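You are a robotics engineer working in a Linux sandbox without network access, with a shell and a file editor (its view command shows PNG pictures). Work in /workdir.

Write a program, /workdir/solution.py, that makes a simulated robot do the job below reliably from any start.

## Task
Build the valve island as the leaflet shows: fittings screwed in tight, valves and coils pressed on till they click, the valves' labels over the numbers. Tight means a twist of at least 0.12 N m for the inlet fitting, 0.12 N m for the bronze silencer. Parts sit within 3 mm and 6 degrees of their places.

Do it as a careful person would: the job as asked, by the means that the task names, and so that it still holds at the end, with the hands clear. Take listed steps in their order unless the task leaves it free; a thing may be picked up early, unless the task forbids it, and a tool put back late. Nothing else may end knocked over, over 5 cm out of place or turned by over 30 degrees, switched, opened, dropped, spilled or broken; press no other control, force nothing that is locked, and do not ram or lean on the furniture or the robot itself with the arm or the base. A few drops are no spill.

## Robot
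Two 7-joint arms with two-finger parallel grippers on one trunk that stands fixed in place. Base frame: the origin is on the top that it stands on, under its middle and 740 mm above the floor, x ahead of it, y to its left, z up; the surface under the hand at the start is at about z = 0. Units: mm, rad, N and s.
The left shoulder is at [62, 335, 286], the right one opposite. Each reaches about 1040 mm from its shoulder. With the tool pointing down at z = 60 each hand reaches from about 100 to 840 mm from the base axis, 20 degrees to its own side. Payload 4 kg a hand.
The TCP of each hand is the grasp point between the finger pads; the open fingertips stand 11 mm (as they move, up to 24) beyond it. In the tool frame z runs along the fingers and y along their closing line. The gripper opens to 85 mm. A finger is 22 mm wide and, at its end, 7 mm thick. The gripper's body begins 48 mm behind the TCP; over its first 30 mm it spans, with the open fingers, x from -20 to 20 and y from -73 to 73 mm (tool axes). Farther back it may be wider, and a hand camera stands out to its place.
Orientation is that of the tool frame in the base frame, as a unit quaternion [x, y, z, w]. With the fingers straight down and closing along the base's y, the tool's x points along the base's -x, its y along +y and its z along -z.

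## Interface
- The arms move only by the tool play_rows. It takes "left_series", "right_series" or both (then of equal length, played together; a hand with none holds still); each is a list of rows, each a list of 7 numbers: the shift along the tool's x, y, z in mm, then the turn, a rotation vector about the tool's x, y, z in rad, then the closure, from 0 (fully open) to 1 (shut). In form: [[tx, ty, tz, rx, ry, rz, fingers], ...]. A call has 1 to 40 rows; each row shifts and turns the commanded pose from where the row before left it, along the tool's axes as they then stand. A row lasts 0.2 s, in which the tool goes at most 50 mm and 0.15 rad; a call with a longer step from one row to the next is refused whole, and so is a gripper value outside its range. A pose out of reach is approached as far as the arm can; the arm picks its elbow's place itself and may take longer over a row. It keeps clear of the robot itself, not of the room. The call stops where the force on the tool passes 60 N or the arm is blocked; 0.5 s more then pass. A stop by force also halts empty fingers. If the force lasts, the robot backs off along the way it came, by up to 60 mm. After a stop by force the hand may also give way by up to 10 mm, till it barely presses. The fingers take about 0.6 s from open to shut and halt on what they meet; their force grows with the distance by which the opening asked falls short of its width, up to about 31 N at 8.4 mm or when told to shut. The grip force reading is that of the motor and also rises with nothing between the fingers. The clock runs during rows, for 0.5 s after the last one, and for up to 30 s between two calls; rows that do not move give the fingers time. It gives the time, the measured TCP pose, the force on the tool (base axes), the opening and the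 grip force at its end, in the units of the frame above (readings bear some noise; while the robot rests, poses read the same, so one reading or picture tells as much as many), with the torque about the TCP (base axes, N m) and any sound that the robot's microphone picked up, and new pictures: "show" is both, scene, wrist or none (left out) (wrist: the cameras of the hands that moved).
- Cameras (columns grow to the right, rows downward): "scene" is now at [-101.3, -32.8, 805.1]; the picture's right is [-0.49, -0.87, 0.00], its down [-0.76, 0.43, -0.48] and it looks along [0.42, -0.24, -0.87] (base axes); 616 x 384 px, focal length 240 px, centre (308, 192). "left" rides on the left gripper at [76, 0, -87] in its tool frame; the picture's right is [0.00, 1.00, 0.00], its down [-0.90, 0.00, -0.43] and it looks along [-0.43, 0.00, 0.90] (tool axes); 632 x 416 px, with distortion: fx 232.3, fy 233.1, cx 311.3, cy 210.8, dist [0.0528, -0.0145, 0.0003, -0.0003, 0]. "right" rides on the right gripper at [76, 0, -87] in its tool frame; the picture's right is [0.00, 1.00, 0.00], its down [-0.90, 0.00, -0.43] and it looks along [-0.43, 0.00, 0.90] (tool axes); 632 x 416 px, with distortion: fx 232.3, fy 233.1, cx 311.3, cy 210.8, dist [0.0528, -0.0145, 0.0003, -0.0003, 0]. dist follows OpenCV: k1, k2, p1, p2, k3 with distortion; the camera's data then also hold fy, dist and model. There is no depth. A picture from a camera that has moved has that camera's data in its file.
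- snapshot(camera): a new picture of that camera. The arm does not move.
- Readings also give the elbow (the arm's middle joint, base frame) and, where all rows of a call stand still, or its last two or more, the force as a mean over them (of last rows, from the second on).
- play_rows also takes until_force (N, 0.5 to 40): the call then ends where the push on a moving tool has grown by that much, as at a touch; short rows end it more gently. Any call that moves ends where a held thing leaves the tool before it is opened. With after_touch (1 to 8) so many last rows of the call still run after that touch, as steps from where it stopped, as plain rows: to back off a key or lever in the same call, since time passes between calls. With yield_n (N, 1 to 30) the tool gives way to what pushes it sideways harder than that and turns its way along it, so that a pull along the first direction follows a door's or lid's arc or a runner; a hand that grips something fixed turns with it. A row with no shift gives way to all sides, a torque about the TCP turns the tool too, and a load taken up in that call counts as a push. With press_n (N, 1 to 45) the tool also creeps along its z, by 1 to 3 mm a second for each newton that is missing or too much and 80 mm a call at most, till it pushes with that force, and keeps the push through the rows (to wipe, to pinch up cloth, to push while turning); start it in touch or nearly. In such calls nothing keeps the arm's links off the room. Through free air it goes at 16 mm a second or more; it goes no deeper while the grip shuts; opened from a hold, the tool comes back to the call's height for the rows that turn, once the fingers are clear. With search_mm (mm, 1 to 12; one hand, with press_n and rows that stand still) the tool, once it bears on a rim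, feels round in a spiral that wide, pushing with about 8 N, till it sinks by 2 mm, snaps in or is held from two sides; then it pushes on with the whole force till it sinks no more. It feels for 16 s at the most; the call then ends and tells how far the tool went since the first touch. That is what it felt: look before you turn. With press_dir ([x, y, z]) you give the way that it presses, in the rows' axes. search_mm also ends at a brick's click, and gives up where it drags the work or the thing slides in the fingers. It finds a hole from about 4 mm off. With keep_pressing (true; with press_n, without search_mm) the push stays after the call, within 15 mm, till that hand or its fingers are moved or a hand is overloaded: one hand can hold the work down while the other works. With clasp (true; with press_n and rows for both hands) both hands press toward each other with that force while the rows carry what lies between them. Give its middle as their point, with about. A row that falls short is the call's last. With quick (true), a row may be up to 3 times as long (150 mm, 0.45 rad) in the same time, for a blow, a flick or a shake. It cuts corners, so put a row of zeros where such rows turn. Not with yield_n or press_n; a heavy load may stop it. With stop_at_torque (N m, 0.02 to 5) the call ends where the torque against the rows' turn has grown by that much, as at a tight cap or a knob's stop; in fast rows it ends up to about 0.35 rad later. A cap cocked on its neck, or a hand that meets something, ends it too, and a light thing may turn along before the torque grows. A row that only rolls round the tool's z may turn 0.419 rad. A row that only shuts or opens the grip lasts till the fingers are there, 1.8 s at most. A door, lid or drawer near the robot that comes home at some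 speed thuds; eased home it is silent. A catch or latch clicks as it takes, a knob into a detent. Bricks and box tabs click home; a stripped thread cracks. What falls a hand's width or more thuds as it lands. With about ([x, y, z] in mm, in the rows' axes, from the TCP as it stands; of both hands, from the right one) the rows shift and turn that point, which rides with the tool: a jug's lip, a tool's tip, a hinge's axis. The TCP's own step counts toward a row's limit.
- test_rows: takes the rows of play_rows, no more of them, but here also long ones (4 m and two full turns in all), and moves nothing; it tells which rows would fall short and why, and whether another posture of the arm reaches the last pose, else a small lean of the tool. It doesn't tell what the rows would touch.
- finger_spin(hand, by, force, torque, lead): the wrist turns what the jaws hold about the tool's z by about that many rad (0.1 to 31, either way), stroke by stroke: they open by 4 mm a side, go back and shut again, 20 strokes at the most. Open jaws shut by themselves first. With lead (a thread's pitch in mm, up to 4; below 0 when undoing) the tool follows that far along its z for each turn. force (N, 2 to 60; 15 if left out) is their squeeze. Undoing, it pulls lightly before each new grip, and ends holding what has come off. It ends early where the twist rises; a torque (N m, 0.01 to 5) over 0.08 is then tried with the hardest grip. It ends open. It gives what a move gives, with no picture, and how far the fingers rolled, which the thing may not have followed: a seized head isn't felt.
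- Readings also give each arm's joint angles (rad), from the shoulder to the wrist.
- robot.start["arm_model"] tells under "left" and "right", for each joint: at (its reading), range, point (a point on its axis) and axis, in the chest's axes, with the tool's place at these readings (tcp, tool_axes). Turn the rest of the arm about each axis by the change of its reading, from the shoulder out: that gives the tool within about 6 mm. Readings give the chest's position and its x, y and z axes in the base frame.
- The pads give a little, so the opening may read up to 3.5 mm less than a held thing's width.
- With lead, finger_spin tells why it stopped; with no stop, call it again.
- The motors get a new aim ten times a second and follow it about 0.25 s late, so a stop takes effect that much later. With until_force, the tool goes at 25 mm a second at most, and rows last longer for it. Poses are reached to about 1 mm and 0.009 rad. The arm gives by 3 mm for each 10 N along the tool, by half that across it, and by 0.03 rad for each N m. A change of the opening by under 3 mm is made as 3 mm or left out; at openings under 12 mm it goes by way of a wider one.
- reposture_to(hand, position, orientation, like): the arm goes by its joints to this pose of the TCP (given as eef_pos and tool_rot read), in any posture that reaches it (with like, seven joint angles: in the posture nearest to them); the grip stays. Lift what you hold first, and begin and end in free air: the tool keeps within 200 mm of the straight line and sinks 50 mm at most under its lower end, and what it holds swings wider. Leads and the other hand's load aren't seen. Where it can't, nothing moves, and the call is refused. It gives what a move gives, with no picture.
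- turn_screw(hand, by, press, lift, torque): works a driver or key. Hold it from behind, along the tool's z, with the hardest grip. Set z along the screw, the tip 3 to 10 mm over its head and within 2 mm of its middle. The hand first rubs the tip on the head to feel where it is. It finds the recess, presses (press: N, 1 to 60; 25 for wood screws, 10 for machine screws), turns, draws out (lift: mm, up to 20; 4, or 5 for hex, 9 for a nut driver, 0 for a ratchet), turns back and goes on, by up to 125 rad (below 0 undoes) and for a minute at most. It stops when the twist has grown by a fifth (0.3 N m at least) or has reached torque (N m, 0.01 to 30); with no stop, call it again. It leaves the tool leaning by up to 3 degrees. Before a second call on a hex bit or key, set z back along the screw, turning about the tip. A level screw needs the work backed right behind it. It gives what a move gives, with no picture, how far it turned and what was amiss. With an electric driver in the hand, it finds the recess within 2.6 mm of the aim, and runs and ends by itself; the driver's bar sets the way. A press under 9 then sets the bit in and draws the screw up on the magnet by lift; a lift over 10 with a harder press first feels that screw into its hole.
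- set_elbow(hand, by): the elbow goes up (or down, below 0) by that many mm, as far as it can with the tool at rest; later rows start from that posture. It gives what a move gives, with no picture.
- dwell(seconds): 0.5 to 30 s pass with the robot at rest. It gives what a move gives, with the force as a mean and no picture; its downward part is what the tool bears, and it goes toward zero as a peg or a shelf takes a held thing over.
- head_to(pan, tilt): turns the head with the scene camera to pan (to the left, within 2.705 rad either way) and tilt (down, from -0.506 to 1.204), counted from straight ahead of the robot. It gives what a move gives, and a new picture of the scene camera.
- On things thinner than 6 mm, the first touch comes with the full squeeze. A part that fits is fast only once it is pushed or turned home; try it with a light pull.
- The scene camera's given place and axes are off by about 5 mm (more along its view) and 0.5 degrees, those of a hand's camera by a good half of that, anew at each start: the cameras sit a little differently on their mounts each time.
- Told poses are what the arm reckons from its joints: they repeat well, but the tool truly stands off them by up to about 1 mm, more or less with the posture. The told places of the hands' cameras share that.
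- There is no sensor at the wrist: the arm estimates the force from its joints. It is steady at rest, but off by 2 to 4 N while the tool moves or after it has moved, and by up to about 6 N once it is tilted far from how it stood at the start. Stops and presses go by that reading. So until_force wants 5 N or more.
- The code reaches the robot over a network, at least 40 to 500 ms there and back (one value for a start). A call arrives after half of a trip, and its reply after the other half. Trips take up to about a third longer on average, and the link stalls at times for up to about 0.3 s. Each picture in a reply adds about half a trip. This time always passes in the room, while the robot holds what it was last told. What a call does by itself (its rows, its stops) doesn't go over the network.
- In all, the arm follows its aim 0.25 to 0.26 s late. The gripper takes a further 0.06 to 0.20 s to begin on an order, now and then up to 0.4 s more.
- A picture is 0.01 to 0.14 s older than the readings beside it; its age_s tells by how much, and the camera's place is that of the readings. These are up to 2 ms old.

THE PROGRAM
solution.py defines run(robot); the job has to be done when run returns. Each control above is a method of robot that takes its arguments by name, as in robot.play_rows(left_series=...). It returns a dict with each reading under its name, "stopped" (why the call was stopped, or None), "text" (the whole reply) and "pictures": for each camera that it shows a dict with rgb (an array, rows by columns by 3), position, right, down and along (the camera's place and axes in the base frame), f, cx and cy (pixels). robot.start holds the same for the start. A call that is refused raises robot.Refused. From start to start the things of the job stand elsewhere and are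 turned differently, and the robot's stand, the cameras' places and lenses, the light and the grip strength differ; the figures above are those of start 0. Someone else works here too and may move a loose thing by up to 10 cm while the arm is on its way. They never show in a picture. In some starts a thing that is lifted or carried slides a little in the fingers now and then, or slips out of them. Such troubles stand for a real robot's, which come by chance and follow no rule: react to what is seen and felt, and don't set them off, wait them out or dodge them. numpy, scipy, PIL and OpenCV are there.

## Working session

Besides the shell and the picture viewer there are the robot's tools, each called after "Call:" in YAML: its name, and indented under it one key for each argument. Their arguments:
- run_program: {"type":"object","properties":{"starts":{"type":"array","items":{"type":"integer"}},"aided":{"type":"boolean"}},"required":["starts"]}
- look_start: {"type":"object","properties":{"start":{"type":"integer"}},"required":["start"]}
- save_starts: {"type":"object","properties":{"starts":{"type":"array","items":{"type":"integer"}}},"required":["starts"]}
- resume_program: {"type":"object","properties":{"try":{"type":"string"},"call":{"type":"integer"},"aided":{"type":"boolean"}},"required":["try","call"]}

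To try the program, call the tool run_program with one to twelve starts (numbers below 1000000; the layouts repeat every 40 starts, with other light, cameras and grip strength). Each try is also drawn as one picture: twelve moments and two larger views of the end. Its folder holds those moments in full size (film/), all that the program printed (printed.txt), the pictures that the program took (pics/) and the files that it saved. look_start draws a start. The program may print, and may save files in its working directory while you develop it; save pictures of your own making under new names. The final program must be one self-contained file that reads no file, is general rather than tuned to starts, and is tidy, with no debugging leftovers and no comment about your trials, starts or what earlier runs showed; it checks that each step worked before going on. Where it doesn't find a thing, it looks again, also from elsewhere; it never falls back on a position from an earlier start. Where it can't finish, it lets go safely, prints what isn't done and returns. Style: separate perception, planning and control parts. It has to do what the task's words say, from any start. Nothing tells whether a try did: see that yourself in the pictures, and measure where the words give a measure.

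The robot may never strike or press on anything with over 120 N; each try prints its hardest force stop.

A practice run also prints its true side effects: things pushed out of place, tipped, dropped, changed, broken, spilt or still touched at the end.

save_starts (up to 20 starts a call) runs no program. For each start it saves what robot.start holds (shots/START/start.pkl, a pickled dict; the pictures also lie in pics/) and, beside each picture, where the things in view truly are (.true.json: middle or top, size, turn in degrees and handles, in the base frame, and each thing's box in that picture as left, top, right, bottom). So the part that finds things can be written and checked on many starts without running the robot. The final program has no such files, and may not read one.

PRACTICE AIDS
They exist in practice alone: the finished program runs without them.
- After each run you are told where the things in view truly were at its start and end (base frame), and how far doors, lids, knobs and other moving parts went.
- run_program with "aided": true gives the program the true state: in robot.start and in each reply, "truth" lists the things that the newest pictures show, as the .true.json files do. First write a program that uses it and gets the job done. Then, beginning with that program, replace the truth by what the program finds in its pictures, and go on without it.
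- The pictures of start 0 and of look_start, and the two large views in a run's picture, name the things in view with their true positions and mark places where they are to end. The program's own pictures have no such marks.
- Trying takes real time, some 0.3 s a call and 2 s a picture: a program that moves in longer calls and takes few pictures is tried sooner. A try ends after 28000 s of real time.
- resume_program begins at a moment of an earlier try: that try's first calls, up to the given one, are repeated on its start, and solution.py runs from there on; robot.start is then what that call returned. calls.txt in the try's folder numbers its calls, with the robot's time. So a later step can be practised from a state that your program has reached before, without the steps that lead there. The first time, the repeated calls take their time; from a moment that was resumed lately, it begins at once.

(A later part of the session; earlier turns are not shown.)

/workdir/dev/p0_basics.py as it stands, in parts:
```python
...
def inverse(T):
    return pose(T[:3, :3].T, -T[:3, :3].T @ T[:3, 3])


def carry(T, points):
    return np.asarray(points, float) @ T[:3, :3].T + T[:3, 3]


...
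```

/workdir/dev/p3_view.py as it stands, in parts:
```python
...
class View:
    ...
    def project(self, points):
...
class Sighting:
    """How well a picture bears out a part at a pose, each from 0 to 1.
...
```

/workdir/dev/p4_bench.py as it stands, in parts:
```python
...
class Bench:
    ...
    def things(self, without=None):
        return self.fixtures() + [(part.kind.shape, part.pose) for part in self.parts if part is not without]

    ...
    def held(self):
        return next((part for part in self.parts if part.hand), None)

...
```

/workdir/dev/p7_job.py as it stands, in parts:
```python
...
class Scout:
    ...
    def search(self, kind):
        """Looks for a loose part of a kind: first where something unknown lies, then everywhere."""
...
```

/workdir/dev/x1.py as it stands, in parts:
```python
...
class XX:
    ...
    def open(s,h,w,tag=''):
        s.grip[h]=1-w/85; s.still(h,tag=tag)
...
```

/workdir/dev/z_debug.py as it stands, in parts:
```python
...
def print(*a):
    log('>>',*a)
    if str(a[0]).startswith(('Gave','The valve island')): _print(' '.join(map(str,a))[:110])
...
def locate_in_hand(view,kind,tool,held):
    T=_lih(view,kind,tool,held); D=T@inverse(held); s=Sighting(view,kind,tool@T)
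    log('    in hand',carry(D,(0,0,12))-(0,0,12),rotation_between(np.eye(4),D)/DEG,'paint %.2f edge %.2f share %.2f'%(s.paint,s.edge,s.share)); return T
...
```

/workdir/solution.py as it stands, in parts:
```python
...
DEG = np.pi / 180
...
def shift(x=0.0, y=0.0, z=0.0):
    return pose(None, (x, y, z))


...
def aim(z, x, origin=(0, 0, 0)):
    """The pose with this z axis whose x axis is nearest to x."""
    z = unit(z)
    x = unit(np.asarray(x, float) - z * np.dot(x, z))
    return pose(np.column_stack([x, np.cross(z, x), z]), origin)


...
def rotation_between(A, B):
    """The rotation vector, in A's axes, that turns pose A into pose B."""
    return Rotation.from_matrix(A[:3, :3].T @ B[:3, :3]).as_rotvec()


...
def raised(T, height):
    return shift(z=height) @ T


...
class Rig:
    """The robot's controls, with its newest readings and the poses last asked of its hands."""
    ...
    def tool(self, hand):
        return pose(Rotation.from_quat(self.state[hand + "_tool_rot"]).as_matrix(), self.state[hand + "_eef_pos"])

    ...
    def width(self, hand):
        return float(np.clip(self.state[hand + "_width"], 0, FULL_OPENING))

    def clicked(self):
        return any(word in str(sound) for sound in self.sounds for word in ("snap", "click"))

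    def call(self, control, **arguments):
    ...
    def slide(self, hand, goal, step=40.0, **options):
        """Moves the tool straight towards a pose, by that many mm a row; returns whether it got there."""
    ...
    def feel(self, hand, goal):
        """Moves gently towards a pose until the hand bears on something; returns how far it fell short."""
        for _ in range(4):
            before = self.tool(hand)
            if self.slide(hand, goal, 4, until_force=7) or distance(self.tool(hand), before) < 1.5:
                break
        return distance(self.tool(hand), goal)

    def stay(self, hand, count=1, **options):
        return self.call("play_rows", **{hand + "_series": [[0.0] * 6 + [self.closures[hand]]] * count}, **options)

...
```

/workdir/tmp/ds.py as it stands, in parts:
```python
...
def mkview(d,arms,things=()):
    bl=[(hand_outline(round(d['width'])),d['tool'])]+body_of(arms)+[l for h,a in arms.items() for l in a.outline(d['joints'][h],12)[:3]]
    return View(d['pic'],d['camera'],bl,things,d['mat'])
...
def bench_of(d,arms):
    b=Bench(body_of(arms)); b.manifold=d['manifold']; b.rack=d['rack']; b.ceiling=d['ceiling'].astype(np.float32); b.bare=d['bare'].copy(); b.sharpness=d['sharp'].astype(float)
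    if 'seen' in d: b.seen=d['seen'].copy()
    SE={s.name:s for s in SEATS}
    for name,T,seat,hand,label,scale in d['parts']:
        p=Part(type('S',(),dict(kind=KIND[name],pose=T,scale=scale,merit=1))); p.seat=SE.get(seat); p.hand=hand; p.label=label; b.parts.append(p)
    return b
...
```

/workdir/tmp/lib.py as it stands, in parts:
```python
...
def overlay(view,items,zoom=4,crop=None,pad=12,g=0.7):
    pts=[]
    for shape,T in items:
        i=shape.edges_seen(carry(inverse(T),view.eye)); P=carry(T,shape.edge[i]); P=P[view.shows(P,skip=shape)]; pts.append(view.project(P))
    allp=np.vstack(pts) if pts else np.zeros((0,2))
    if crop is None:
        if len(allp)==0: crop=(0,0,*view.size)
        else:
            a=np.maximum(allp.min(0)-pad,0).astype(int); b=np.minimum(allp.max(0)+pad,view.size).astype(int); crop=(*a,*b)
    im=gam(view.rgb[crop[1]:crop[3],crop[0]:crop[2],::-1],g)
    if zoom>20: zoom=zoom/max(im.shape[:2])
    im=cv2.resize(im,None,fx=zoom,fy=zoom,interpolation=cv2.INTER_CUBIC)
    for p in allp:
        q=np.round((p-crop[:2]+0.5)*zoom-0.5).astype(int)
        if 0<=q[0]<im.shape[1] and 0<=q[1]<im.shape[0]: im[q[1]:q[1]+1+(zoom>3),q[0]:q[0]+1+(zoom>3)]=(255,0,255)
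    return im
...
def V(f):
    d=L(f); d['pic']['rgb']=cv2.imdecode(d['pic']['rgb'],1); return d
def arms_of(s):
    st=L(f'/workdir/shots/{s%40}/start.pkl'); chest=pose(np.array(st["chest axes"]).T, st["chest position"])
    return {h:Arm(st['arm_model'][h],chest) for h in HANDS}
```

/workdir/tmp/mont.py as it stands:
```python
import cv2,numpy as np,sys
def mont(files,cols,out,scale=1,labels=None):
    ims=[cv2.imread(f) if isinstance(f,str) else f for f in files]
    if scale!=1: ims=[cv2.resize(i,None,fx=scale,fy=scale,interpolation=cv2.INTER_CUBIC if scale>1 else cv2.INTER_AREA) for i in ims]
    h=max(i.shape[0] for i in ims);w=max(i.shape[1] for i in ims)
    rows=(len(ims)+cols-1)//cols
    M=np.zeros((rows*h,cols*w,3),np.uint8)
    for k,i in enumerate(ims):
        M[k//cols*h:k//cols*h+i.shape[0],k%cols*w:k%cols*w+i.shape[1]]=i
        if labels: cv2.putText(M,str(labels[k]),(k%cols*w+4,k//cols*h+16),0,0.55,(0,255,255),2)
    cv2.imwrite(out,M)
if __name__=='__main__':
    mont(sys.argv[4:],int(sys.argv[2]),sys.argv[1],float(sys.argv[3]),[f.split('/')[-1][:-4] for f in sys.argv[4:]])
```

Call:
resume_program:
  try: "019_start1002"
  call: 66

```text
start 1002: the program ran to its end; ended at 244 s after 48 calls; force stops 0; side effects: air red is still touched; picture: runs/023_start1002/film.png
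truly, at the start (base frame, mm): red valve middle [362.0, 125.0, 10.0], turned 76.0 degrees; white valve middle [259.0, 302.0, 10.0], turned 31.0 degrees; blue valve middle [116.0, 163.0, 10.0], turned -143.0 degrees; yellow valve middle [437.0, -82.0, 10.0], turned 128.0 degrees; green valve middle [113.0, 20.0, 10.0], turned -115.0 degrees; orange valve middle [444.0, 343.0, 10.0], turned 109.0 degrees; solenoid coil middle [334.0, 22.0, 11.0], turned 132.0 degrees; solenoid coil middle [355.0, -427.0, 11.0], turned 22.0 degrees; solenoid coil middle [125.0, -86.0, 11.0], turned -147.0 degrees; solenoid coil middle [437.0, 25.0, 11.0], turned -41.0 degrees; solenoid coil middle [171.0, -88.0, 11.0], turned -62.0 degrees; solenoid coil middle [526.0, -331.0, 11.0], turned -1.0 degrees; solenoid coil middle [192.0, -37.0, 11.0], turned 72.0 degrees; solenoid coil middle [260.0, -252.0, 11.0], turned -168.0 degrees; solenoid coil middle [368.0, -217.0, 11.0], turned -68.0 degrees; inlet fitting middle [214.0, -317.0, 12.0], turned -62.0 degrees
truly, at the end (base frame, mm): red valve middle [263.0, 64.0, 71.0], turned -90.0 degrees; white valve middle [259.0, 302.0, 10.0], turned 31.0 degrees; blue valve middle [116.0, 163.0, 10.0], turned -143.0 degrees; yellow valve middle [437.0, -82.0, 10.0], turned 128.0 degrees; green valve middle [113.0, 20.0, 10.0], turned -115.0 degrees; orange valve middle [444.0, 343.0, 10.0], turned 109.0 degrees; solenoid coil middle [334.0, 22.0, 11.0], turned 132.0 degrees; solenoid coil middle [355.0, -427.0, 11.0], turned 22.0 degrees; solenoid coil middle [125.0, -86.0, 11.0], turned -147.0 degrees; solenoid coil middle [437.0, 25.0, 11.0], turned -41.0 degrees; solenoid coil middle [171.0, -88.0, 11.0], turned -62.0 degrees;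 solenoid coil middle [526.0, -331.0, 11.0], turned -1.0 degrees; solenoid coil middle [192.0, -37.0, 11.0], turned 72.0 degrees; solenoid coil middle [260.0, -252.0, 11.0], turned -168.0 degrees; solenoid coil middle [368.0, -217.0, 11.0], turned -68.0 degrees; inlet fitting middle [214.0, -317.0, 12.0], turned -62.0 degrees
0,0 T -0.5,0.5:6.5 y0.3 F2 P -0.5,0.4:5.5 y0.2 F11 W -0.5,0.5:5.0 y0.1 F13 W -0.5,0.6:4.9 y0.1 F13 up 0.0,0.1:18.8 y0.2 F-1 w19.9
-1,1.7 T -0.5,1.6:6.1 y0.0 F7 P -0.5,1.7:6.1 y0.0 F14 W -0.4,1.6:6.0 y0.1 F11 W -0.4,1.5:5.8 y0.1 F13 up -2.0,2.0:20.2 y0.1 F-2 w19.9
0,-1 T -0.5,-0.6:6.5 y0.0 F0 P -0.2,-0.5:5.6 y0.0 F12 W -0.3,-0.2:4.4 y0.0 F13 W -0.3,0.0:4.1 y0.0 F12 up 0.4,-0.9:19.2 y0.1 F-1 w19.9
2,0 T 0.5,0.4:6.8 y-0.2 F0 P 0.0,0.8:5.3 y-0.3 F14 W 0.0,0.7:5.2 y-0.3 F13 W -0.1,0.7:4.9 y-0.2 F12 up 2.0,0.1:18.4 y-0.2 F-2 w19.9
1,3.5 T 0.4,3.5:7.5 y0.0 F-0 P 0.4,3.6:7.5 y0.0 F12 W 0.6,5.1:7.4 y-0.1 F11 W 1.7,5.0:7.5 y0.0 F12 up 0.2,3.7:21.3 y0.0 F-1 w19.9
-3,-1 T -0.9,-0.7:6.6 y0.2 F-1 P -0.7,-0.1:4.6 y0.1 F12 W -0.5,0.1:4.2 y0.0 F11 W -0.6,0.2:3.8 y0.0 F11 up -2.1,-0.5:18.1 y0.0 F-1 w19.9
```

```bash
cd /workdir; cat > dev/e6.py <<'E'

np.set_printoptions(precision=1,suppress=True,linewidth=200)
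def run(robot):
    rig=Rig.__new__(Rig); rig.robot,rig.state,rig.sounds=robot,robot.start,[]
    h='right'; rig.aims={h:rig.tool(h)}; rig.closures={h:1.0}
    T0=aim(-Z,-X,(265.1,64.7,68.9))
    def rep(tag):
        D=rig.tool(h); s=' %s %.1f,%.1f:%.1f'%(tag,*(D[:3,3]-T0[:3,3]))+' y%.1f'%(rotation_between(T0,D)[2]/DEG)+' F%.0f'%rig.state[h+'_contact_force'][2]+('!' if rig.clicked() else ''); rig.sounds.clear(); return s
    for dx,dy in ((-1,1.7),(0,0),(0,-1),(2,0),(1,2.5),(-3,-1),(0,0),(1,1),(-1,-1.5)):
        T=shift(dx,dy)@T0
        rig.slide(h,raised(T,20),15); rig.slide(h,raised(T,10),4)
        rig.feel(h,raised(T,2.5)); o='%s,%s'%(dx,dy)+rep('T')
        for F in (18,24,30):
            rig.stay(h,8,press_n=F); o+=rep('P')
            if '!' in o: break
        rig.stay(h,5,press_n=3); o+=rep('e')
        rig.aims[h]=rig.tool(h)
        rig.slide(h,raised(rig.aims[h],8),1); o+=rep('up')
        rig.slide(h,raised(rig.aims[h],12),1); o+=rep('up')+' w%.1f'%rig.width(h)
        print(o,rig.state['stopped'])
        if rig.width(h)<17: break
E
cat dev/p[0-9]*.py dev/e6.py > solution.py
```

```text
(no output)
```

Call:
resume_program:
  try: "019_start1002"
  call: 66

```text
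start 1002: the program ran to its end; ended at 301 s after 83 calls; force stops 0; side effects: air red is still touched; picture: runs/024_start1002/film.png
truly, at the start (base frame, mm): red valve middle [362.0, 125.0, 10.0], turned 76.0 degrees; white valve middle [259.0, 302.0, 10.0], turned 31.0 degrees; blue valve middle [116.0, 163.0, 10.0], turned -143.0 degrees; yellow valve middle [437.0, -82.0, 10.0], turned 128.0 degrees; green valve middle [113.0, 20.0, 10.0], turned -115.0 degrees; orange valve middle [444.0, 343.0, 10.0], turned 109.0 degrees; solenoid coil middle [334.0, 22.0, 11.0], turned 132.0 degrees; solenoid coil middle [355.0, -427.0, 11.0], turned 22.0 degrees; solenoid coil middle [125.0, -86.0, 11.0], turned -147.0 degrees; solenoid coil middle [437.0, 25.0, 11.0], turned -41.0 degrees; solenoid coil middle [171.0, -88.0, 11.0], turned -62.0 degrees; solenoid coil middle [526.0, -331.0, 11.0], turned -1.0 degrees; solenoid coil middle [192.0, -37.0, 11.0], turned 72.0 degrees; solenoid coil middle [260.0, -252.0, 11.0], turned -168.0 degrees; solenoid coil middle [368.0, -217.0, 11.0], turned -68.0 degrees; inlet fitting middle [214.0, -317.0, 12.0], turned -62.0 degrees
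truly, at the end (base frame, mm): red valve middle [263.0, 62.0, 73.0], turned -90.0 degrees; white valve middle [259.0, 302.0, 10.0], turned 31.0 degrees; blue valve middle [116.0, 163.0, 10.0], turned -143.0 degrees; yellow valve middle [437.0, -82.0, 10.0], turned 128.0 degrees; green valve middle [113.0, 20.0, 10.0], turned -115.0 degrees; orange valve middle [444.0, 343.0, 10.0], turned 109.0 degrees; solenoid coil middle [334.0, 22.0, 11.0], turned 132.0 degrees; solenoid coil middle [355.0, -427.0, 11.0], turned 22.0 degrees; solenoid coil middle [125.0, -86.0, 11.0], turned -147.0 degrees; solenoid coil middle [437.0, 25.0, 11.0], turned -41.0 degrees; solenoid coil middle [171.0, -88.0, 11.0], turned -62.0 degrees; solenoid coil middle [526.0, -331.0, 11.0], turned -1.0 degrees; solenoid coil middle [192.0, -37.0, 11.0], turned 72.0 degrees; solenoid coil middle [260.0, -252.0, 11.0], turned -168.0 degrees; solenoid coil middle [368.0, -217.0, 11.0], turned -68.0 degrees; inlet fitting middle [214.0, -317.0, 12.0], turned -62.0 degrees
-1,1.7 T -0.6,2.0:6.1 y0.1 F7 P -0.5,1.8:6.0 y0.1 F16 P -0.5,1.9:5.8 y0.0 F22 P -0.5,1.9:5.4 y0.1 F28 e -0.6,1.9:5.4 y0.1 F2 up -1.3,1.6:12.0 y0.1 F-4 up -1.5,1.2:23.4 y0.1 F-0 w19.9 None
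0,0 T -0.1,0.5:10.0 y0.1 F-1 P 0.1,0.7:9.5 y0.1 F16 P -0.3,0.4:5.2 y0.1 F22! e -0.3,0.4:5.2 y0.1 F2 up -0.5,-0.1:6.8 y0.2 F-13 up -1.6,-0.4:24.0 y0.1 F-1 w19.9 None
0,-1 T -0.3,-0.1:9.5 y0.1 F-0 P -0.1,-0.2:8.6 y0.0 F17 P -0.2,0.1:5.0 y0.0 F23! e -0.2,0.1:5.0 y0.0 F3 up 0.0,-0.2:6.4 y0.0 F-12 up 0.8,-1.2:23.6 y0.1 F-2 w19.9 None
2,0 T 0.4,0.9:9.6 y-0.3 F-1 P 0.3,0.9:9.4 y-0.2 F15 P 0.3,1.1:9.2 y-0.2 F24 P 0.3,0.3:3.5 y-0.1 F29! e 0.3,0.3:3.5 y-0.1 F2 up 0.6,0.5:4.4 y-0.2 F-13 up 1.9,0.0:22.3 y-0.1 F-2 w19.9 None
1,2.5 T 1.6,1.8:9.8 y0.0 F-2 P 0.2,1.8:8.9 y-0.1 F17 P 0.3,2.1:8.6 y-0.1 F23 P 0.4,3.1:7.9 y-0.1 F30 e 0.4,2.9:7.9 y-0.1 F2 up 1.3,2.5:14.4 y-0.1 F-2 up 0.8,2.6:26.5 y-0.1 F-2 w20.4 None
-3,-1 T -2.6,-1.2:10.1 y-0.1 F1 P -2.6,-1.2:10.1 y-0.1 F18 P -2.5,-1.6:9.7 y-0.1 F22 P -2.6,-2.0:9.2 y-0.1 F28 e -2.5,-2.0:9.2 y-0.1 F1 up -2.7,-1.2:16.1 y0.5 F-1 up -2.5,-1.4:28.2 y0.5 F-0 w19.9 None
0,0 T 0.6,0.8:8.1 y0.1 F2 P 0.4,1.4:6.7 y0.1 F16 P 0.5,1.4:6.7 y0.2 F25 P 0.5,1.6:6.4 y0.1 F29 e 0.5,1.3:6.4 y0.1 F0 up 0.3,0.7:14.4 y0.1 F-2 up -0.3,0.4:25.7 y0.1 F-2 w19.9 None
1,1 T 0.6,0.6:8.6 y0.1 F1 P 0.5,1.3:6.5 y0.1 F18 P 0.6,1.3:6.5 y0.1 F24 P 0.6,1.3:6.4 y0.1 F30 e 0.5,1.0:6.4 y0.1 F3 up 0.6,0.1:13.5 y0.1 F-1 up 0.4,0.1:25.6 y0.1 F-1 w19.9 None
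-1,-1.5 T -1.3,-2.1:9.3 y0.1 F1 P -1.2,-1.8:9.2 y-0.1 F18 P -1.1,-1.7:9.2 y-0.2 F22 P -1.1,-1.8:8.9 y-0.2 F29 e 0.2,0.0:2.4 y-0.2 F4! up 0.4,-0.4:3.0 y-0.2 F-13 up -1.1,-2.4:20.7 y-0.2 F-1 w19.9 None
```

```bash
cd /workdir; cat > dev/e6.py <<'E'

np.set_printoptions(precision=1,suppress=True,linewidth=200)
def run(robot):
    rig=Rig.__new__(Rig); rig.robot,rig.state,rig.sounds=robot,robot.start,[]
    h='right'; rig.aims={h:rig.tool(h)}; rig.closures={h:1.0}
    T0=aim(-Z,-X,(265.1,64.7,68.9))
    def rep(tag):
        D=rig.tool(h); F=rig.state[h+'_contact_force']; s=' %s %.1f,%.1f:%.1f'%(tag,*(D[:3,3]-T0[:3,3]))+' F%.0f,%.0f'%(F[1],F[2])+('!' if rig.clicked() else ''); rig.sounds.clear(); return s
    for dx,dy in ((-1,1.7),(1,2.5),(-3,-1),(-1,-1.5),(0,2),(0,-2.5),(0,3.2),(2,1.5)):
        T=shift(dx,dy)@T0
        rig.slide(h,raised(T,25),15); rig.slide(h,raised(T,14),4)
        rig.feel(h,raised(T,-2.5)); o='%s,%s'%(dx,dy)+rep('T')
        rig.stay(h,6,press_n=26); o+=rep('P'); at=0
        for y in (1.5,-1.5,3,-3,4.5,-4.5):
            if '!' in o: break
            n=int(abs(y-at)/.75); rows=[[0,(y-at)/n,0,0,0,0,1]]*n+[[0]*6+[1]]*2; at=y
            rig.call('play_rows',right_series=rows,press_n=26); o+=rep('W%.1f'%y)
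        rig.stay(h,5,press_n=3); o+=rep('e')
        rig.aims[h]=rig.tool(h)
        rig.slide(h,raised(rig.aims[h],20),1); o+=' w%.1f'%rig.width(h)
        print(o,rig.state['stopped'] or '')
        if rig.width(h)<17: break
E
cat dev/p[0-9]*.py dev/e6.py > solution.py
```

```text
(no output)
```

Call:
resume_program:
  try: "019_start1002"
  call: 66

```text
start 1002: the program ran to its end; ended at 311 s after 82 calls; force stops 0; side effects: air red is still touched; picture: runs/025_start1002/film.png
truly, at the start (base frame, mm): red valve middle [362.0, 125.0, 10.0], turned 76.0 degrees; white valve middle [259.0, 302.0, 10.0], turned 31.0 degrees; blue valve middle [116.0, 163.0, 10.0], turned -143.0 degrees; yellow valve middle [437.0, -82.0, 10.0], turned 128.0 degrees; green valve middle [113.0, 20.0, 10.0], turned -115.0 degrees; orange valve middle [444.0, 343.0, 10.0], turned 109.0 degrees; solenoid coil middle [334.0, 22.0, 11.0], turned 132.0 degrees; solenoid coil middle [355.0, -427.0, 11.0], turned 22.0 degrees; solenoid coil middle [125.0, -86.0, 11.0], turned -147.0 degrees; solenoid coil middle [437.0, 25.0, 11.0], turned -41.0 degrees; solenoid coil middle [171.0, -88.0, 11.0], turned -62.0 degrees; solenoid coil middle [526.0, -331.0, 11.0], turned -1.0 degrees; solenoid coil middle [192.0, -37.0, 11.0], turned 72.0 degrees; solenoid coil middle [260.0, -252.0, 11.0], turned -168.0 degrees; solenoid coil middle [368.0, -217.0, 11.0], turned -68.0 degrees; inlet fitting middle [214.0, -317.0, 12.0], turned -62.0 degrees
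truly, at the end (base frame, mm): red valve middle [267.0, 63.0, 74.0], turned -90.0 degrees; white valve middle [259.0, 302.0, 10.0], turned 31.0 degrees; blue valve middle [116.0, 163.0, 10.0], turned -143.0 degrees; yellow valve middle [437.0, -82.0, 10.0], turned 128.0 degrees; green valve middle [113.0, 20.0, 10.0], turned -115.0 degrees; orange valve middle [444.0, 343.0, 10.0], turned 109.0 degrees; solenoid coil middle [334.0, 22.0, 11.0], turned 132.0 degrees; solenoid coil middle [355.0, -427.0, 11.0], turned 22.0 degrees; solenoid coil middle [125.0, -86.0, 11.0], turned -147.0 degrees; solenoid coil middle [437.0, 25.0, 11.0], turned -41.0 degrees; solenoid coil middle [171.0, -88.0, 11.0], turned -62.0 degrees; solenoid coil middle [526.0, -331.0, 11.0], turned -1.0 degrees; solenoid coil middle [192.0, -37.0, 11.0], turned 72.0 degrees; solenoid coil middle [260.0, -252.0, 11.0], turned -168.0 degrees; solenoid coil middle [368.0, -217.0, 11.0], turned -68.0 degrees; inlet fitting middle [214.0, -317.0, 12.0], turned -62.0 degrees
-1,1.7 T -0.4,2.0:6.3 F1,1 P -0.4,2.1:5.9 F-6,25 W1.5 -0.4,2.3:5.8 F-8,26 W-1.5 -0.5,1.7:5.7 F-4,24 W3.0 -0.3,2.1:5.6 F-9,25 W-3.0 -0.5,1.5:5.4 F-1,24 W4.5 -0.4,2.2:5.2 F-10,25 W-4.5 -0.3,0.6:4.6 F-0,25 e -0.3,0.4:4.6 F6,2 w19.9 
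1,2.5 T 0.1,-0.3:6.1 F-0,2 P 0.0,0.7:0.2 F-5,26! e 0.0,0.6:0.2 F2,2 w19.9 
-3,-1 T -2.5,-2.4:7.3 F-0,1 P -2.3,-2.4:7.1 F-7,26 W1.5 -2.2,-2.2:7.1 F-8,24 W-1.5 -2.2,-2.5:7.0 F-4,24 W3.0 -0.6,1.0:4.3 F-5,20 W-3.0 -0.9,0.1:-0.2 F1,26! e -0.9,0.0:-0.2 F8,2 w19.9 
-1,-1.5 T -0.5,-0.8:6.4 F-1,1 P -0.6,0.3:-0.1 F-3,26! e -0.6,0.1:0.0 F4,3 w19.9 
0,2 T -0.5,1.2:5.6 F-0,1 P -0.7,1.5:5.0 F-5,25 W1.5 -0.7,1.8:4.8 F-7,26 W-1.5 -0.8,1.3:4.8 F-3,25 W3.0 -0.7,1.7:4.6 F-8,25 W-3.0 -0.8,-0.3:-0.4 F0,17! e -0.8,-0.3:-0.4 F4,1 w19.9 
0,-2.5 T 0.8,-4.5:6.9 F0,0 P 0.7,-4.3:6.8 F-5,25 W1.5 0.8,-4.0:6.8 F-8,24 W-1.5 0.8,-4.3:6.7 F-4,24 W3.0 0.7,-3.8:6.6 F-9,24 W-3.0 0.9,-4.4:6.4 F-1,25 W4.5 0.1,1.0:2.1 F-5,16 W-4.5 0.1,0.0:-1.1 F7,26! e 0.2,-0.8:-1.4 F11,3 w19.9 
0,3.2 T 0.1,2.6:5.7 F-0,-1 P 0.3,2.0:4.1 F-8,24 W1.5 0.3,2.1:4.0 F-9,25 W-1.5 0.3,1.8:4.0 F-5,25 W3.0 0.3,2.4:3.8 F-12,26 W-3.0 0.3,1.6:3.8 F-4,25 W4.5 0.3,2.4:3.6 F-14,25 W-4.5 0.3,1.3:3.7 F-3,24 e 0.3,0.9:4.0 F3,2 w19.9 
2,1.5 T 0.3,-0.7:4.8 F1,1 P 0.6,0.1:-1.3 F-4,25! e 0.5,0.1:-1.3 F2,3 w19.9
```

```bash
cd /workdir; cat > tmp/press2.py <<'E'
import re,sys,glob
pat=sys.argv[2]
for f in sorted(glob.glob('runs/%s*/log.txt'%sys.argv[1])):
    L=open(f).read().split('\n'); out=[]
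    for i,l in enumerate(L):
        if l.startswith('PUT') and re.search(pat,l):
            m=re.search(r'\[(.*?)\].*tool \[(.*?)\] z\[(.*?)\] x(\S+)',l); tool=[float(x) for x in m[2].split()]; o=''
            if l.endswith('None') and abs(float(m[1].split()[2])-4)>.5: continue
            for x in L[i+3:i+18]:
                if x.startswith(('>>','TAKE')): o+=('' if 'fitted' in x or 'TAKE' in x else ' '+x[12:60]); break
                mm=re.search(r'(play|fing) (.) \[(.*?)\] w (\S+)',x)
                if mm and ('until' in x or 'press_n' in x or mm[1]=='fing'):
                    p=[float(v) for v in mm[3].split()]; d='%.1f'%(p[2]-tool[2])
                    if 'until' in x: o=('R' if l.endswith('None') else '')+'T'+d
                    elif "'press_n': 3}" not in x: o+=' '+('F' if mm[1]=='fing' else 'S' if 'search' in x else 'P')+d+('!' if 'snap' in x or 'torque asked' in x else '')
            out.append(o)
    print(f[5:].split('/')[0][9:],' | '.join(out))
E
python3 tmp/press2.py 021 'PUT coil'; python3 tmp/press2.py 021 'PUT (inlet|sil)'
```

```text
57 T1.5 P-7.1! | T1.2 P-2.1! | T1.3 P-3.1! | T1.7 P-5.7! | T1.3 P-0.3! | T2.2 P0.7! | T1.4 P0.1!
58 T2.1 P1.1! the coil does not sit as it was put | T22.6 S22.6 the coil did not go in | T22.8 S22.7 the coil did not go in | T22.5 S22.6 the coil did not go in | T22.6 S22.5 the coil did not go in | T22.9 S22.9 the coil did not go in | T23.0 S23.0 the coil did not go in | T22.9 S23.2 the coil did not go in | T23.2 S23.1 the coil did not go in | T22.6 S22.4 the coil did not go in | T22.3 S22.5 the coil did not go in | T21.7 S21.7 the coil did not go in | T21.9 S21.7 the coil did not go in | T22.4 S22.2 the coil did not go in | T22.5 S22.3 the coil did not go in
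59 
60 T1.3 P0.2! | T2.2 P-3.7! | T1.4 P-6.8! | T1.8 P-5.9! | T1.5 P-11.4! | T21.6 S1.6 P-5.8! | T1.2 P-3.2! | T1.8 P-6.4! | T1.5 P-6.9!
61 
62 T1.6 P-6.2! | T1.7 P-6.5! | T1.5 P-3.6! | T1.0 P-4.2! | T2.3 P-2.8! | T2.2 P-5.7! | T1.7 P-6.7! | T18.9 S0.8 P-0.9! | T2.8 P1.3!
63 T0.8 P-0.4! | T0.9 P-2.1! | T1.4 P-0.4! | T1.7 P0.3! | T1.8 P-3.6! | T0.9 P-4.7! | T1.2 P-0.1! | T1.3 P-3.3! | T1.3 P-4.4!
64 
65 T1.8 P-10.0! | T1.8 P-4.8! | T1.7 P-6.4! | T1.7 P-1.5! | T1.8 P-4.6! | T2.2 P-3.9! | T1.5 P-0.1! | T1.9 P0.5! | T1.7 P-4.7!
67 
57 RT-0.2 | T4.4 F1.5 F-0.2! | RT6.2 S-2.3 | T4.1 F1.0 F-1.0! | RT8.7 S1.4 | T4.7 F0.0 F-0.3!
58 RT7.4 S0.4 | T4.6 F1.3 F-0.4! | RT4.4 | T6.9 S3.9 F0.8 F-0.7! | RT2.9 | T6.6 S3.6 F0.6 F-1.3!
59 RT0.9 | T4.9 F4.1 F2.4! | RT0.5 | T4.2 F0.6 F0.1! | RT1.2 | T5.2 F3.3 F1.1!
60 RT0.5 | T4.7 F2.9 F1.8! | RT-0.1 | T5.6 S4.3 F2.7 F0.8! | RT0.4 | T4.3 F1.7 F-0.3!
61 RT2.0 | T4.8 F3.5 F1.4! | RT-0.2 | RT-0.4 | T4.5 F3.1 F0.9! | RT2.3 | T4.8 F0.7 F-0.9!
62 RT0.0 | T5.3 F1.5 F0.3! | RT0.2 | T4.1 F1.0 F-1.0! | RT0.8 | T4.1 F1.9 F0.4!
63 RT1.5 | T4.6 F2.0 F0.1! | RT0.8 | T5.3 F3.7 F2.6! | RT0.5 | T4.5 F2.0 F1.0!
64 RT-0.4 | T4.2 F0.9 F-0.9!
65 RT2.8 | T5.2 F4.0 F2.9! | T4.5 F0.5 F-0.6! | T4.3 F0.8 F-0.6!
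67 RT3.8 the inlet fitting does not sit as it was put
```

```bash
cd /workdir; grep -h ' fing ' runs/021*/log.txt | sed 's/.*{.torque.: 0.2}//' | cut -c1-230 | head -8; grep -h ' fing ' runs/021*/log.txt | grep -o "rolled[^}]*}" | tr -d "'}" | awk '{printf "%s ", $NF}'; echo; grep -h ' fing ' runs/021*/log.txt | sed 's/.*{.torque.: 0.2}//' | cut -c1-60 | sort | uniq -c | sort -rn | head -5; cat runs/021_start65/printed.txt | head
```

```text
 {'fingers rolled': 17.279, 'strokes': 6} -2.915
 the twist at the wrist rose to the torque asked for {'fingers rolled': 7.418, 'strokes': 5} -0.719
 {'fingers rolled': 14.137, 'strokes': 6} -3.061
 the twist at the wrist rose to the torque asked for {'fingers rolled': 10.559, 'strokes': 6} -1.133
 {'fingers rolled': 17.977, 'strokes': 6} 2.822
 the twist at the wrist rose to the torque asked for {'fingers rolled': 6.964, 'strokes': 5} 0.143
 {'fingers rolled': 14.661, 'strokes': 6} -2.937
 the twist at the wrist rose to the torque asked for {'fingers rolled': 10.559, 'strokes': 6} -0.478
6 5 6 6 6 5 6 6 6 6 6 6 6 6 6 5 6 6 6 6 6 6 5 6 6 6 5 6 6 5 6 5 6 6 6 6 6 6 6 5 6 5 6 5 6 6 6 5 6 5 
     25  the twist at the wrist rose to the torque asked for {'finge
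      1  {'fingers rolled': 17.977, 'strokes': 6} 2.822
      1  {'fingers rolled': 17.977, 'strokes': 6} 2.463
      1  {'fingers rolled': 17.977, 'strokes': 6} 2.45
      1  {'fingers rolled': 17.977, 'strokes': 6} 2.407
Setback: the inlet fitting wants another grasp
Setback: the inlet fitting is not between the fingers
Setback: the silencer wants another grasp
Setback: the right hand fell short: stopped in row 5 (right hand): the held thing left the tool; the commanded
Setback: the blue valve wants another grasp
Setback: the blue valve did not click
Setback: the right hand fell short: stopped in row 4 (right hand): the held thing left the tool; the commanded
Setback: the left arm did not reach its posture: stopped (left hand): the held thing left the tool; the comman
Setback: no place was found to look from
Setback: no place was found to look from
```

```bash
cd /workdir; for f in runs/021*/log.txt; do grep ' fing ' $f | grep -o "rolled': [0-9.]*" | awk '{s+=$2; if(NR%2==0){printf "%.1f ",s; s=0}}'; echo; done; for s in 57 58 59 60 61 62 63 64 65 67; do echo "== $s"; grep '^>> Setback' runs/021_start$s/log.txt | cut -c13-70 | sed 's/\(red\|white\|blue\|yellow\|green\|orange\) valve/valve/; s/row [0-9]*//; s/left\|right//g' | sort | uniq -c | sort -rn | awk '{$1=$1};1' | tr '\n' ';'; echo; done
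```

```text
24.7 24.7 24.9 
25.2 24.8 25.0 
25.0 24.8 25.0 
25.8 24.9 25.0 
24.9 25.0 24.8 
25.0 24.8 24.9 
24.9 24.7 25.0 
24.8 
24.7 24.7 24.9 

== 57
22 the coil is not where it was;3 the valve did not click;2 the valve is not between the fingers;2 the hand fell short: stopped in ( hand): th;2 the arm did not reach its posture: stopped ( hand;1 the valve is not where it was;1 the inlet fitting is not between the fingers;1 the arm did not reach its posture: stopped ( ha;
== 58
14 the coil did not go in;4 the inlet fitting is not where it was;3 the valve is not where it was;3 the valve did not click;2 the coil is not where it was;1 the valve wants another grasp;1 the fingers met something by the valve;1 the coil does not sit as it was put;
== 59
23 no way was found for the arm;1 the valve wants another grasp;
== 60
2 the hand fell short: stopped in ( hand):;2 the arm did not reach its posture: stopped ( ha;1 the valve is not where it was;1 the valve did not click;1 the coil is not between the fingers;1 no way was found for the arm;
== 61
23 no valve can be brought to its seat;4 the valve did not click;1 the valve wants another grasp;1 the valve does not sit as it was put;1 the inlet fitting is not where it was;
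== 62
5 the valve did not click;3 the arm did not reach its posture: stopped ( hand;2 the hand fell short: stopped in ( hand): th;1 the valve wants another grasp;1 the valve is not where it was;1 the arm did not reach its posture: stopped ( ha;
== 63
3 the valve did not click;
== 64
23 no place was found for the silencer;1 the silencer wants another grasp;1 the inlet fitting is not where it was;
== 65
3 the hand fell short: stopped in ( hand):;2 no place was found to look from;1 the valve wants another grasp;1 the valve did not click;1 the silencer wants another grasp;1 the inlet fitting wants another grasp;1 the inlet fitting is not between the fingers;1 the arm did not reach its posture: stopped ( hand;
== 67
19 no inlet fitting can be brought to its seat;1 the inlet fitting is not where it was;1 the inlet fitting does not sit as it was put;1 the hand fell short: stopped in ( hand):;
```

```bash
cd /workdir; export OMP_NUM_THREADS=1; cat > tmp/ih.py <<'E'
import sys,re; sys.path.insert(0,'/workdir/tmp')
from ds import *
def cases(pat):
    for f in sorted(glob.glob('runs/%s*/log.txt'%pat)):
        Ls=open(f).read().split('\n')
        for i,l in enumerate(Ls):
            if 'in hand' in l and ' view ' in Ls[i-1]:
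                yield os.path.dirname(f),int(Ls[i-1].split()[0]),l
def load(run,n):
    s=int(run.split('start')[1]); arms=arms_of(s); d=V(run+'/v%04d.pkl'%n); b=bench_of(d,arms); p=b.held(); v=mkview(d,arms,b.things())
    return d,v,p.kind,inverse(d['grasp'][0])
if __name__=='__main__':
    rows=[]
    for run,n,l in cases('021'):
        x=[float(a) for a in re.findall(r'-?\d+\.\d*',l)]
        if abs(x[2])>2.5 or abs(x[4])>0 or x[7]<0.4: rows.append((run,n,x))
    for run,n,x in rows:
        d=L(run+'/v%04d.pkl'%n); name=[p[0] for p in d['parts'] if p[3]][0]
        print(run[-2:],n,name[:9],d['grasp'][1],x[0],x[2],x[4],x[6:])
E
python3 tmp/ih.py
```

```text
57 72 inlet fit 23 -0.2 -0.9 0.0 [0.62, 0.34, 0.79]
57 116 silencer 23 -0.3 4.7 11.8 [0.87, 0.4, 1.0]
57 164 silencer 23 0.4 1.4 0.0 [0.83, 0.37, 0.8]
57 183 silencer 23 0.4 1.3 0.0 [0.91, 0.36, 0.8]
57 205 red valve 9 -0.3 -1.1 0.0 [0.71, 0.26, 0.43]
57 235 red valve 20 0.0 0.1 0.0 [0.88, 0.38, 0.82]
57 244 red valve 20 0.0 0.2 0.0 [0.8, 0.37, 0.82]
57 260 red valve 20 -0.1 -0.2 0.0 [0.89, 0.39, 0.8]
57 269 red valve 20 -0.0 -0.1 0.0 [0.9, 0.39, 0.8]
57 530 yellow va 20 0.2 0.8 0.0 [0.57, 0.3, 0.73]
58 51 inlet fit 23 -0.6 1.6 5.6 [0.71, 0.48, 0.84]
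58 250 inlet fit 23 -0.0 -0.2 0.0 [0.69, 0.35, 0.73]
58 274 silencer 23 -0.2 -0.5 0.0 [0.87, 0.33, 0.78]
58 364 red valve 9 -0.5 -2.1 0.0 [0.84, 0.38, 0.45]
58 387 red valve 20 0.1 0.5 0.0 [0.93, 0.38, 0.82]
58 396 red valve 20 -0.3 -1.2 0.0 [0.93, 0.37, 0.8]
58 405 red valve 20 -0.2 -0.8 0.0 [0.94, 0.3, 0.8]
58 422 red valve 20 -0.3 -1.2 0.0 [0.94, 0.36, 0.75]
58 431 red valve 20 -0.1 -0.4 0.0 [0.94, 0.35, 0.75]
58 649 green val 20 0.0 0.1 0.0 [0.85, 0.31, 0.73]
58 667 orange va 26 0.2 0.8 0.0 [0.94, 0.26, 0.62]
58 669 orange va 26 0.2 0.8 0.0 [0.99, 0.3, 0.63]
58 737 orange va 20 0.0 0.0 0.0 [0.83, 0.31, 0.8]
59 109 silencer 23 -0.2 -0.6 0.0 [0.87, 0.39, 0.81]
59 126 silencer 23 0.0 0.1 0.0 [0.82, 0.34, 0.84]
59 164 silencer 23 0.2 0.7 0.0 [0.79, 0.35, 0.84]
59 386 yellow va 9 -0.5 -2.0 0.0 [0.64, 0.24, 0.42]
60 136 inlet fit 23 -0.0 -0.2 0.0 [0.72, 0.38, 0.72]
60 160 silencer 23 0.1 0.3 0.0 [0.93, 0.3, 0.78]
60 177 silencer 23 -0.9 -4.3 -12.3 [0.8, 0.23, 0.76]
60 179 silencer 23 1.5 4.0 8.2 [0.76, 0.29, 0.86]
60 195 silencer 23 -0.1 -0.2 0.0 [0.68, 0.33, 0.77]
60 220 silencer 23 -0.1 -0.2 0.0 [0.93, 0.27, 0.78]
60 237 silencer 23 0.0 0.1 0.0 [0.76, 0.36, 0.84]
60 763 coil 22 -0.8 0.3 5.4 [0.81, 0.83, 1.0]
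61 97 silencer 23 0.1 0.5 0.0 [0.87, 0.24, 0.91]
61 119 silencer 23 0.0 0.0 0.0 [0.77, 0.25, 0.77]
61 142 silencer 17 -0.2 -0.5 0.0 [0.82, 0.37, 0.96]
61 270 white val 20 1.3 4.9 0.0 [0.86, 0.3, 0.79]
61 281 white val 20 -0.2 -0.6 0.0 [0.85, 0.27, 0.78]
61 293 white val 20 -0.5 -1.6 0.0 [0.88, 0.29, 0.75]
61 328 white val 20 -0.1 -0.5 0.0 [0.9, 0.35, 0.76]
62 69 inlet fit 23 -0.2 -0.7 0.0 [0.75, 0.27, 0.72]
62 91 silencer 44 0.0 0.2 0.0 [0.92, 0.18, 0.79]
62 133 silencer 23 0.1 0.2 0.0 [0.83, 0.32, 0.85]
62 170 silencer 44 0.1 0.3 0.0 [0.94, 0.26, 1.0]
62 217 silencer 23 0.2 0.2 -8.5 [0.77, 0.34, 0.88]
62 302 red valve 20 -0.4 -1.3 0.0 [0.95, 0.36, 0.8]
62 311 red valve 20 -0.1 -0.3 0.0 [0.94, 0.39, 0.77]
62 386 blue valv 9 -0.3 -0.9 0.0 [0.78, 0.38, 1.0]
62 403 blue valv 20 1.9 4.3 -10.3 [0.87, 0.23, 0.83]
62 413 blue valv 20 -1.9 -0.9 10.4 [0.84, 0.23, 0.86]
62 424 blue valv 20 0.0 0.0 0.0 [0.78, 0.19, 0.86]
62 639 green val 20 -0.2 -0.6 0.0 [0.77, 0.34, 0.8]
62 648 green val 20 -0.1 -0.2 0.0 [0.78, 0.35, 0.8]
63 75 silencer 23 0.0 0.1 0.0 [0.93, 0.38, 0.73]
63 112 silencer 23 -0.2 -0.9 0.0 [0.8, 0.38, 0.82]
63 160 silencer 23 -0.0 -0.1 0.0 [0.89, 0.36, 0.8]
63 178 silencer 23 -0.0 -0.0 0.0 [0.83, 0.33, 0.8]
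63 231 red valve 20 -0.3 -0.9 0.0 [0.88, 0.37, 0.8]
63 240 red valve 20 0.1 0.2 0.0 [0.87, 0.35, 0.8]
63 266 white val 9 -2.4 -1.8 5.6 [0.89, 0.72, 0.62]
64 62 inlet fit 23 0.1 0.3 0.0 [0.64, 0.28, 0.72]
64 95 silencer 44 1.5 -1.1 -16.7 [0.96, 0.37, 1.0]
65 113 inlet fit 36 -0.5 -0.1 5.4 [0.9, 0.72, 0.91]
65 222 silencer 23 0.2 0.9 0.0 [0.83, 0.38, 0.84]
65 252 silencer 23 -0.0 -0.2 0.0 [0.92, 0.38, 0.79]
65 315 red valve 20 2.1 4.6 -10.9 [0.9, 0.3, 0.83]
65 519 yellow va 9 -1.1 2.6 7.3 [0.6, 0.38, 0.51]
65 609 green val 20 0.0 0.0 0.0 [0.89, 0.27, 0.73]
65 653 orange va 20 0.5 1.9 0.0 [0.94, 0.27, 0.79]
65 655 orange va 20 0.1 0.2 0.0 [0.78, 0.27, 0.82]
67 45 inlet fit 23 -0.0 -0.1 0.0 [0.57, 0.37, 1.0]
```

```bash
cd /workdir; export OMP_NUM_THREADS=1; cat > tmp/ih2.py <<'E'
import sys; sys.path.insert(0,'/workdir/tmp')
from ih import *
ims=[]
for s,n in [(57,116),(60,177),(61,270),(62,403),(64,95),(62,217),(63,266),(65,519)]:
    d,v,k,held=load('runs/021_start%d'%s,n); T=locate_in_hand(v,k,d['tool'],held)
    a=Sighting(v,k,d['tool']@held); b=Sighting(v,k,d['tool']@T); print(s,n,'%.2f %.2f | %.2f %.2f'%(a.paint,a.edge,b.paint,b.edge))
    c=v.project(carry(d['tool']@held,k.shape.middle)); r=75; crop=tuple(int(x) for x in (c[0]-r,max(c[1]-r,0),c[0]+r,min(c[1]+r,416)))
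    ims+=[overlay(v,[(k.shape,d['tool']@P)],zoom=2.4,crop=crop) for P in (held,T)]
mont(ims,4,'tmp/o.png',1.0)
E
python3 tmp/ih2.py
```

```text
57 116 0.78 0.41 | 0.87 0.40
60 177 0.75 0.31 | 0.80 0.23
61 270 0.87 0.26 | 0.86 0.30
62 403 0.75 0.30 | 0.87 0.23
64 95 0.95 0.33 | 0.96 0.37
62 217 0.75 0.29 | 0.77 0.34
63 266 0.95 0.30 | 0.89 0.72
65 519 0.57 0.24 | 0.60 0.38
```

View /workdir/tmp/o.png

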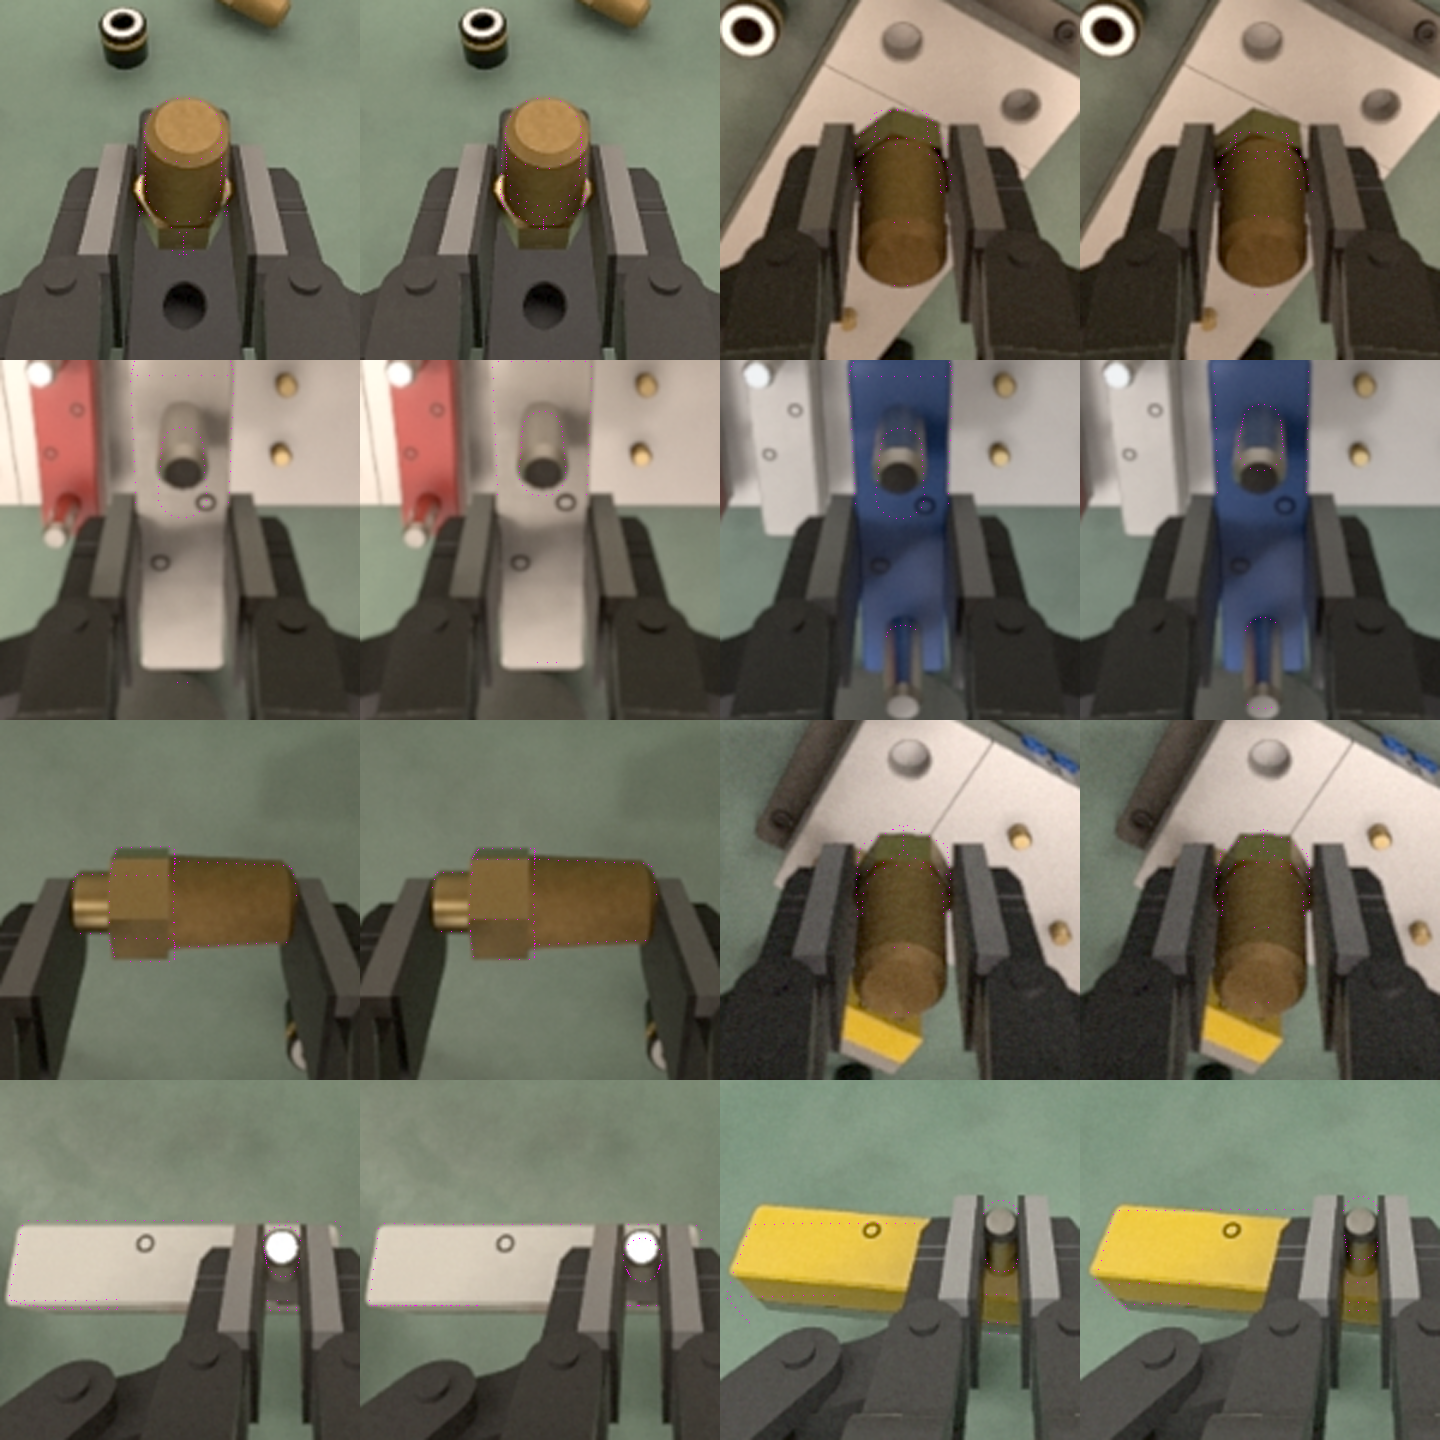

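```bash
cd /workdir; export OMP_NUM_THREADS=1; sed -i 's/im\[q\[1\]:q\[1\]+1+(zoom>3),q\[0\]:q\[0\]+1+(zoom>3)\]=(255,0,255)/im[q[1]:q[1]+1+(zoom>1.9),q[0]:q[0]+1+(zoom>1.9)]=(255,0,255)/' tmp/lib.py; cat > tmp/ih2.py <<'E'
import sys; sys.path.insert(0,'/workdir/tmp')
from ih import *
ims=[]
for s,n in [(61,270),(62,403),(65,315),(58,405),(62,424),(61,281)]:
    d,v,k,held=load('runs/021_start%d'%s,n)
    crop=(271,40,351,350)
    ims+=[overlay(v,[(k.shape,d['tool']@held)],zoom=2.8,crop=crop)]
mont(ims,6,'tmp/o.png',1.0)
E
python3 tmp/ih2.py
```

```text
(no output)
```

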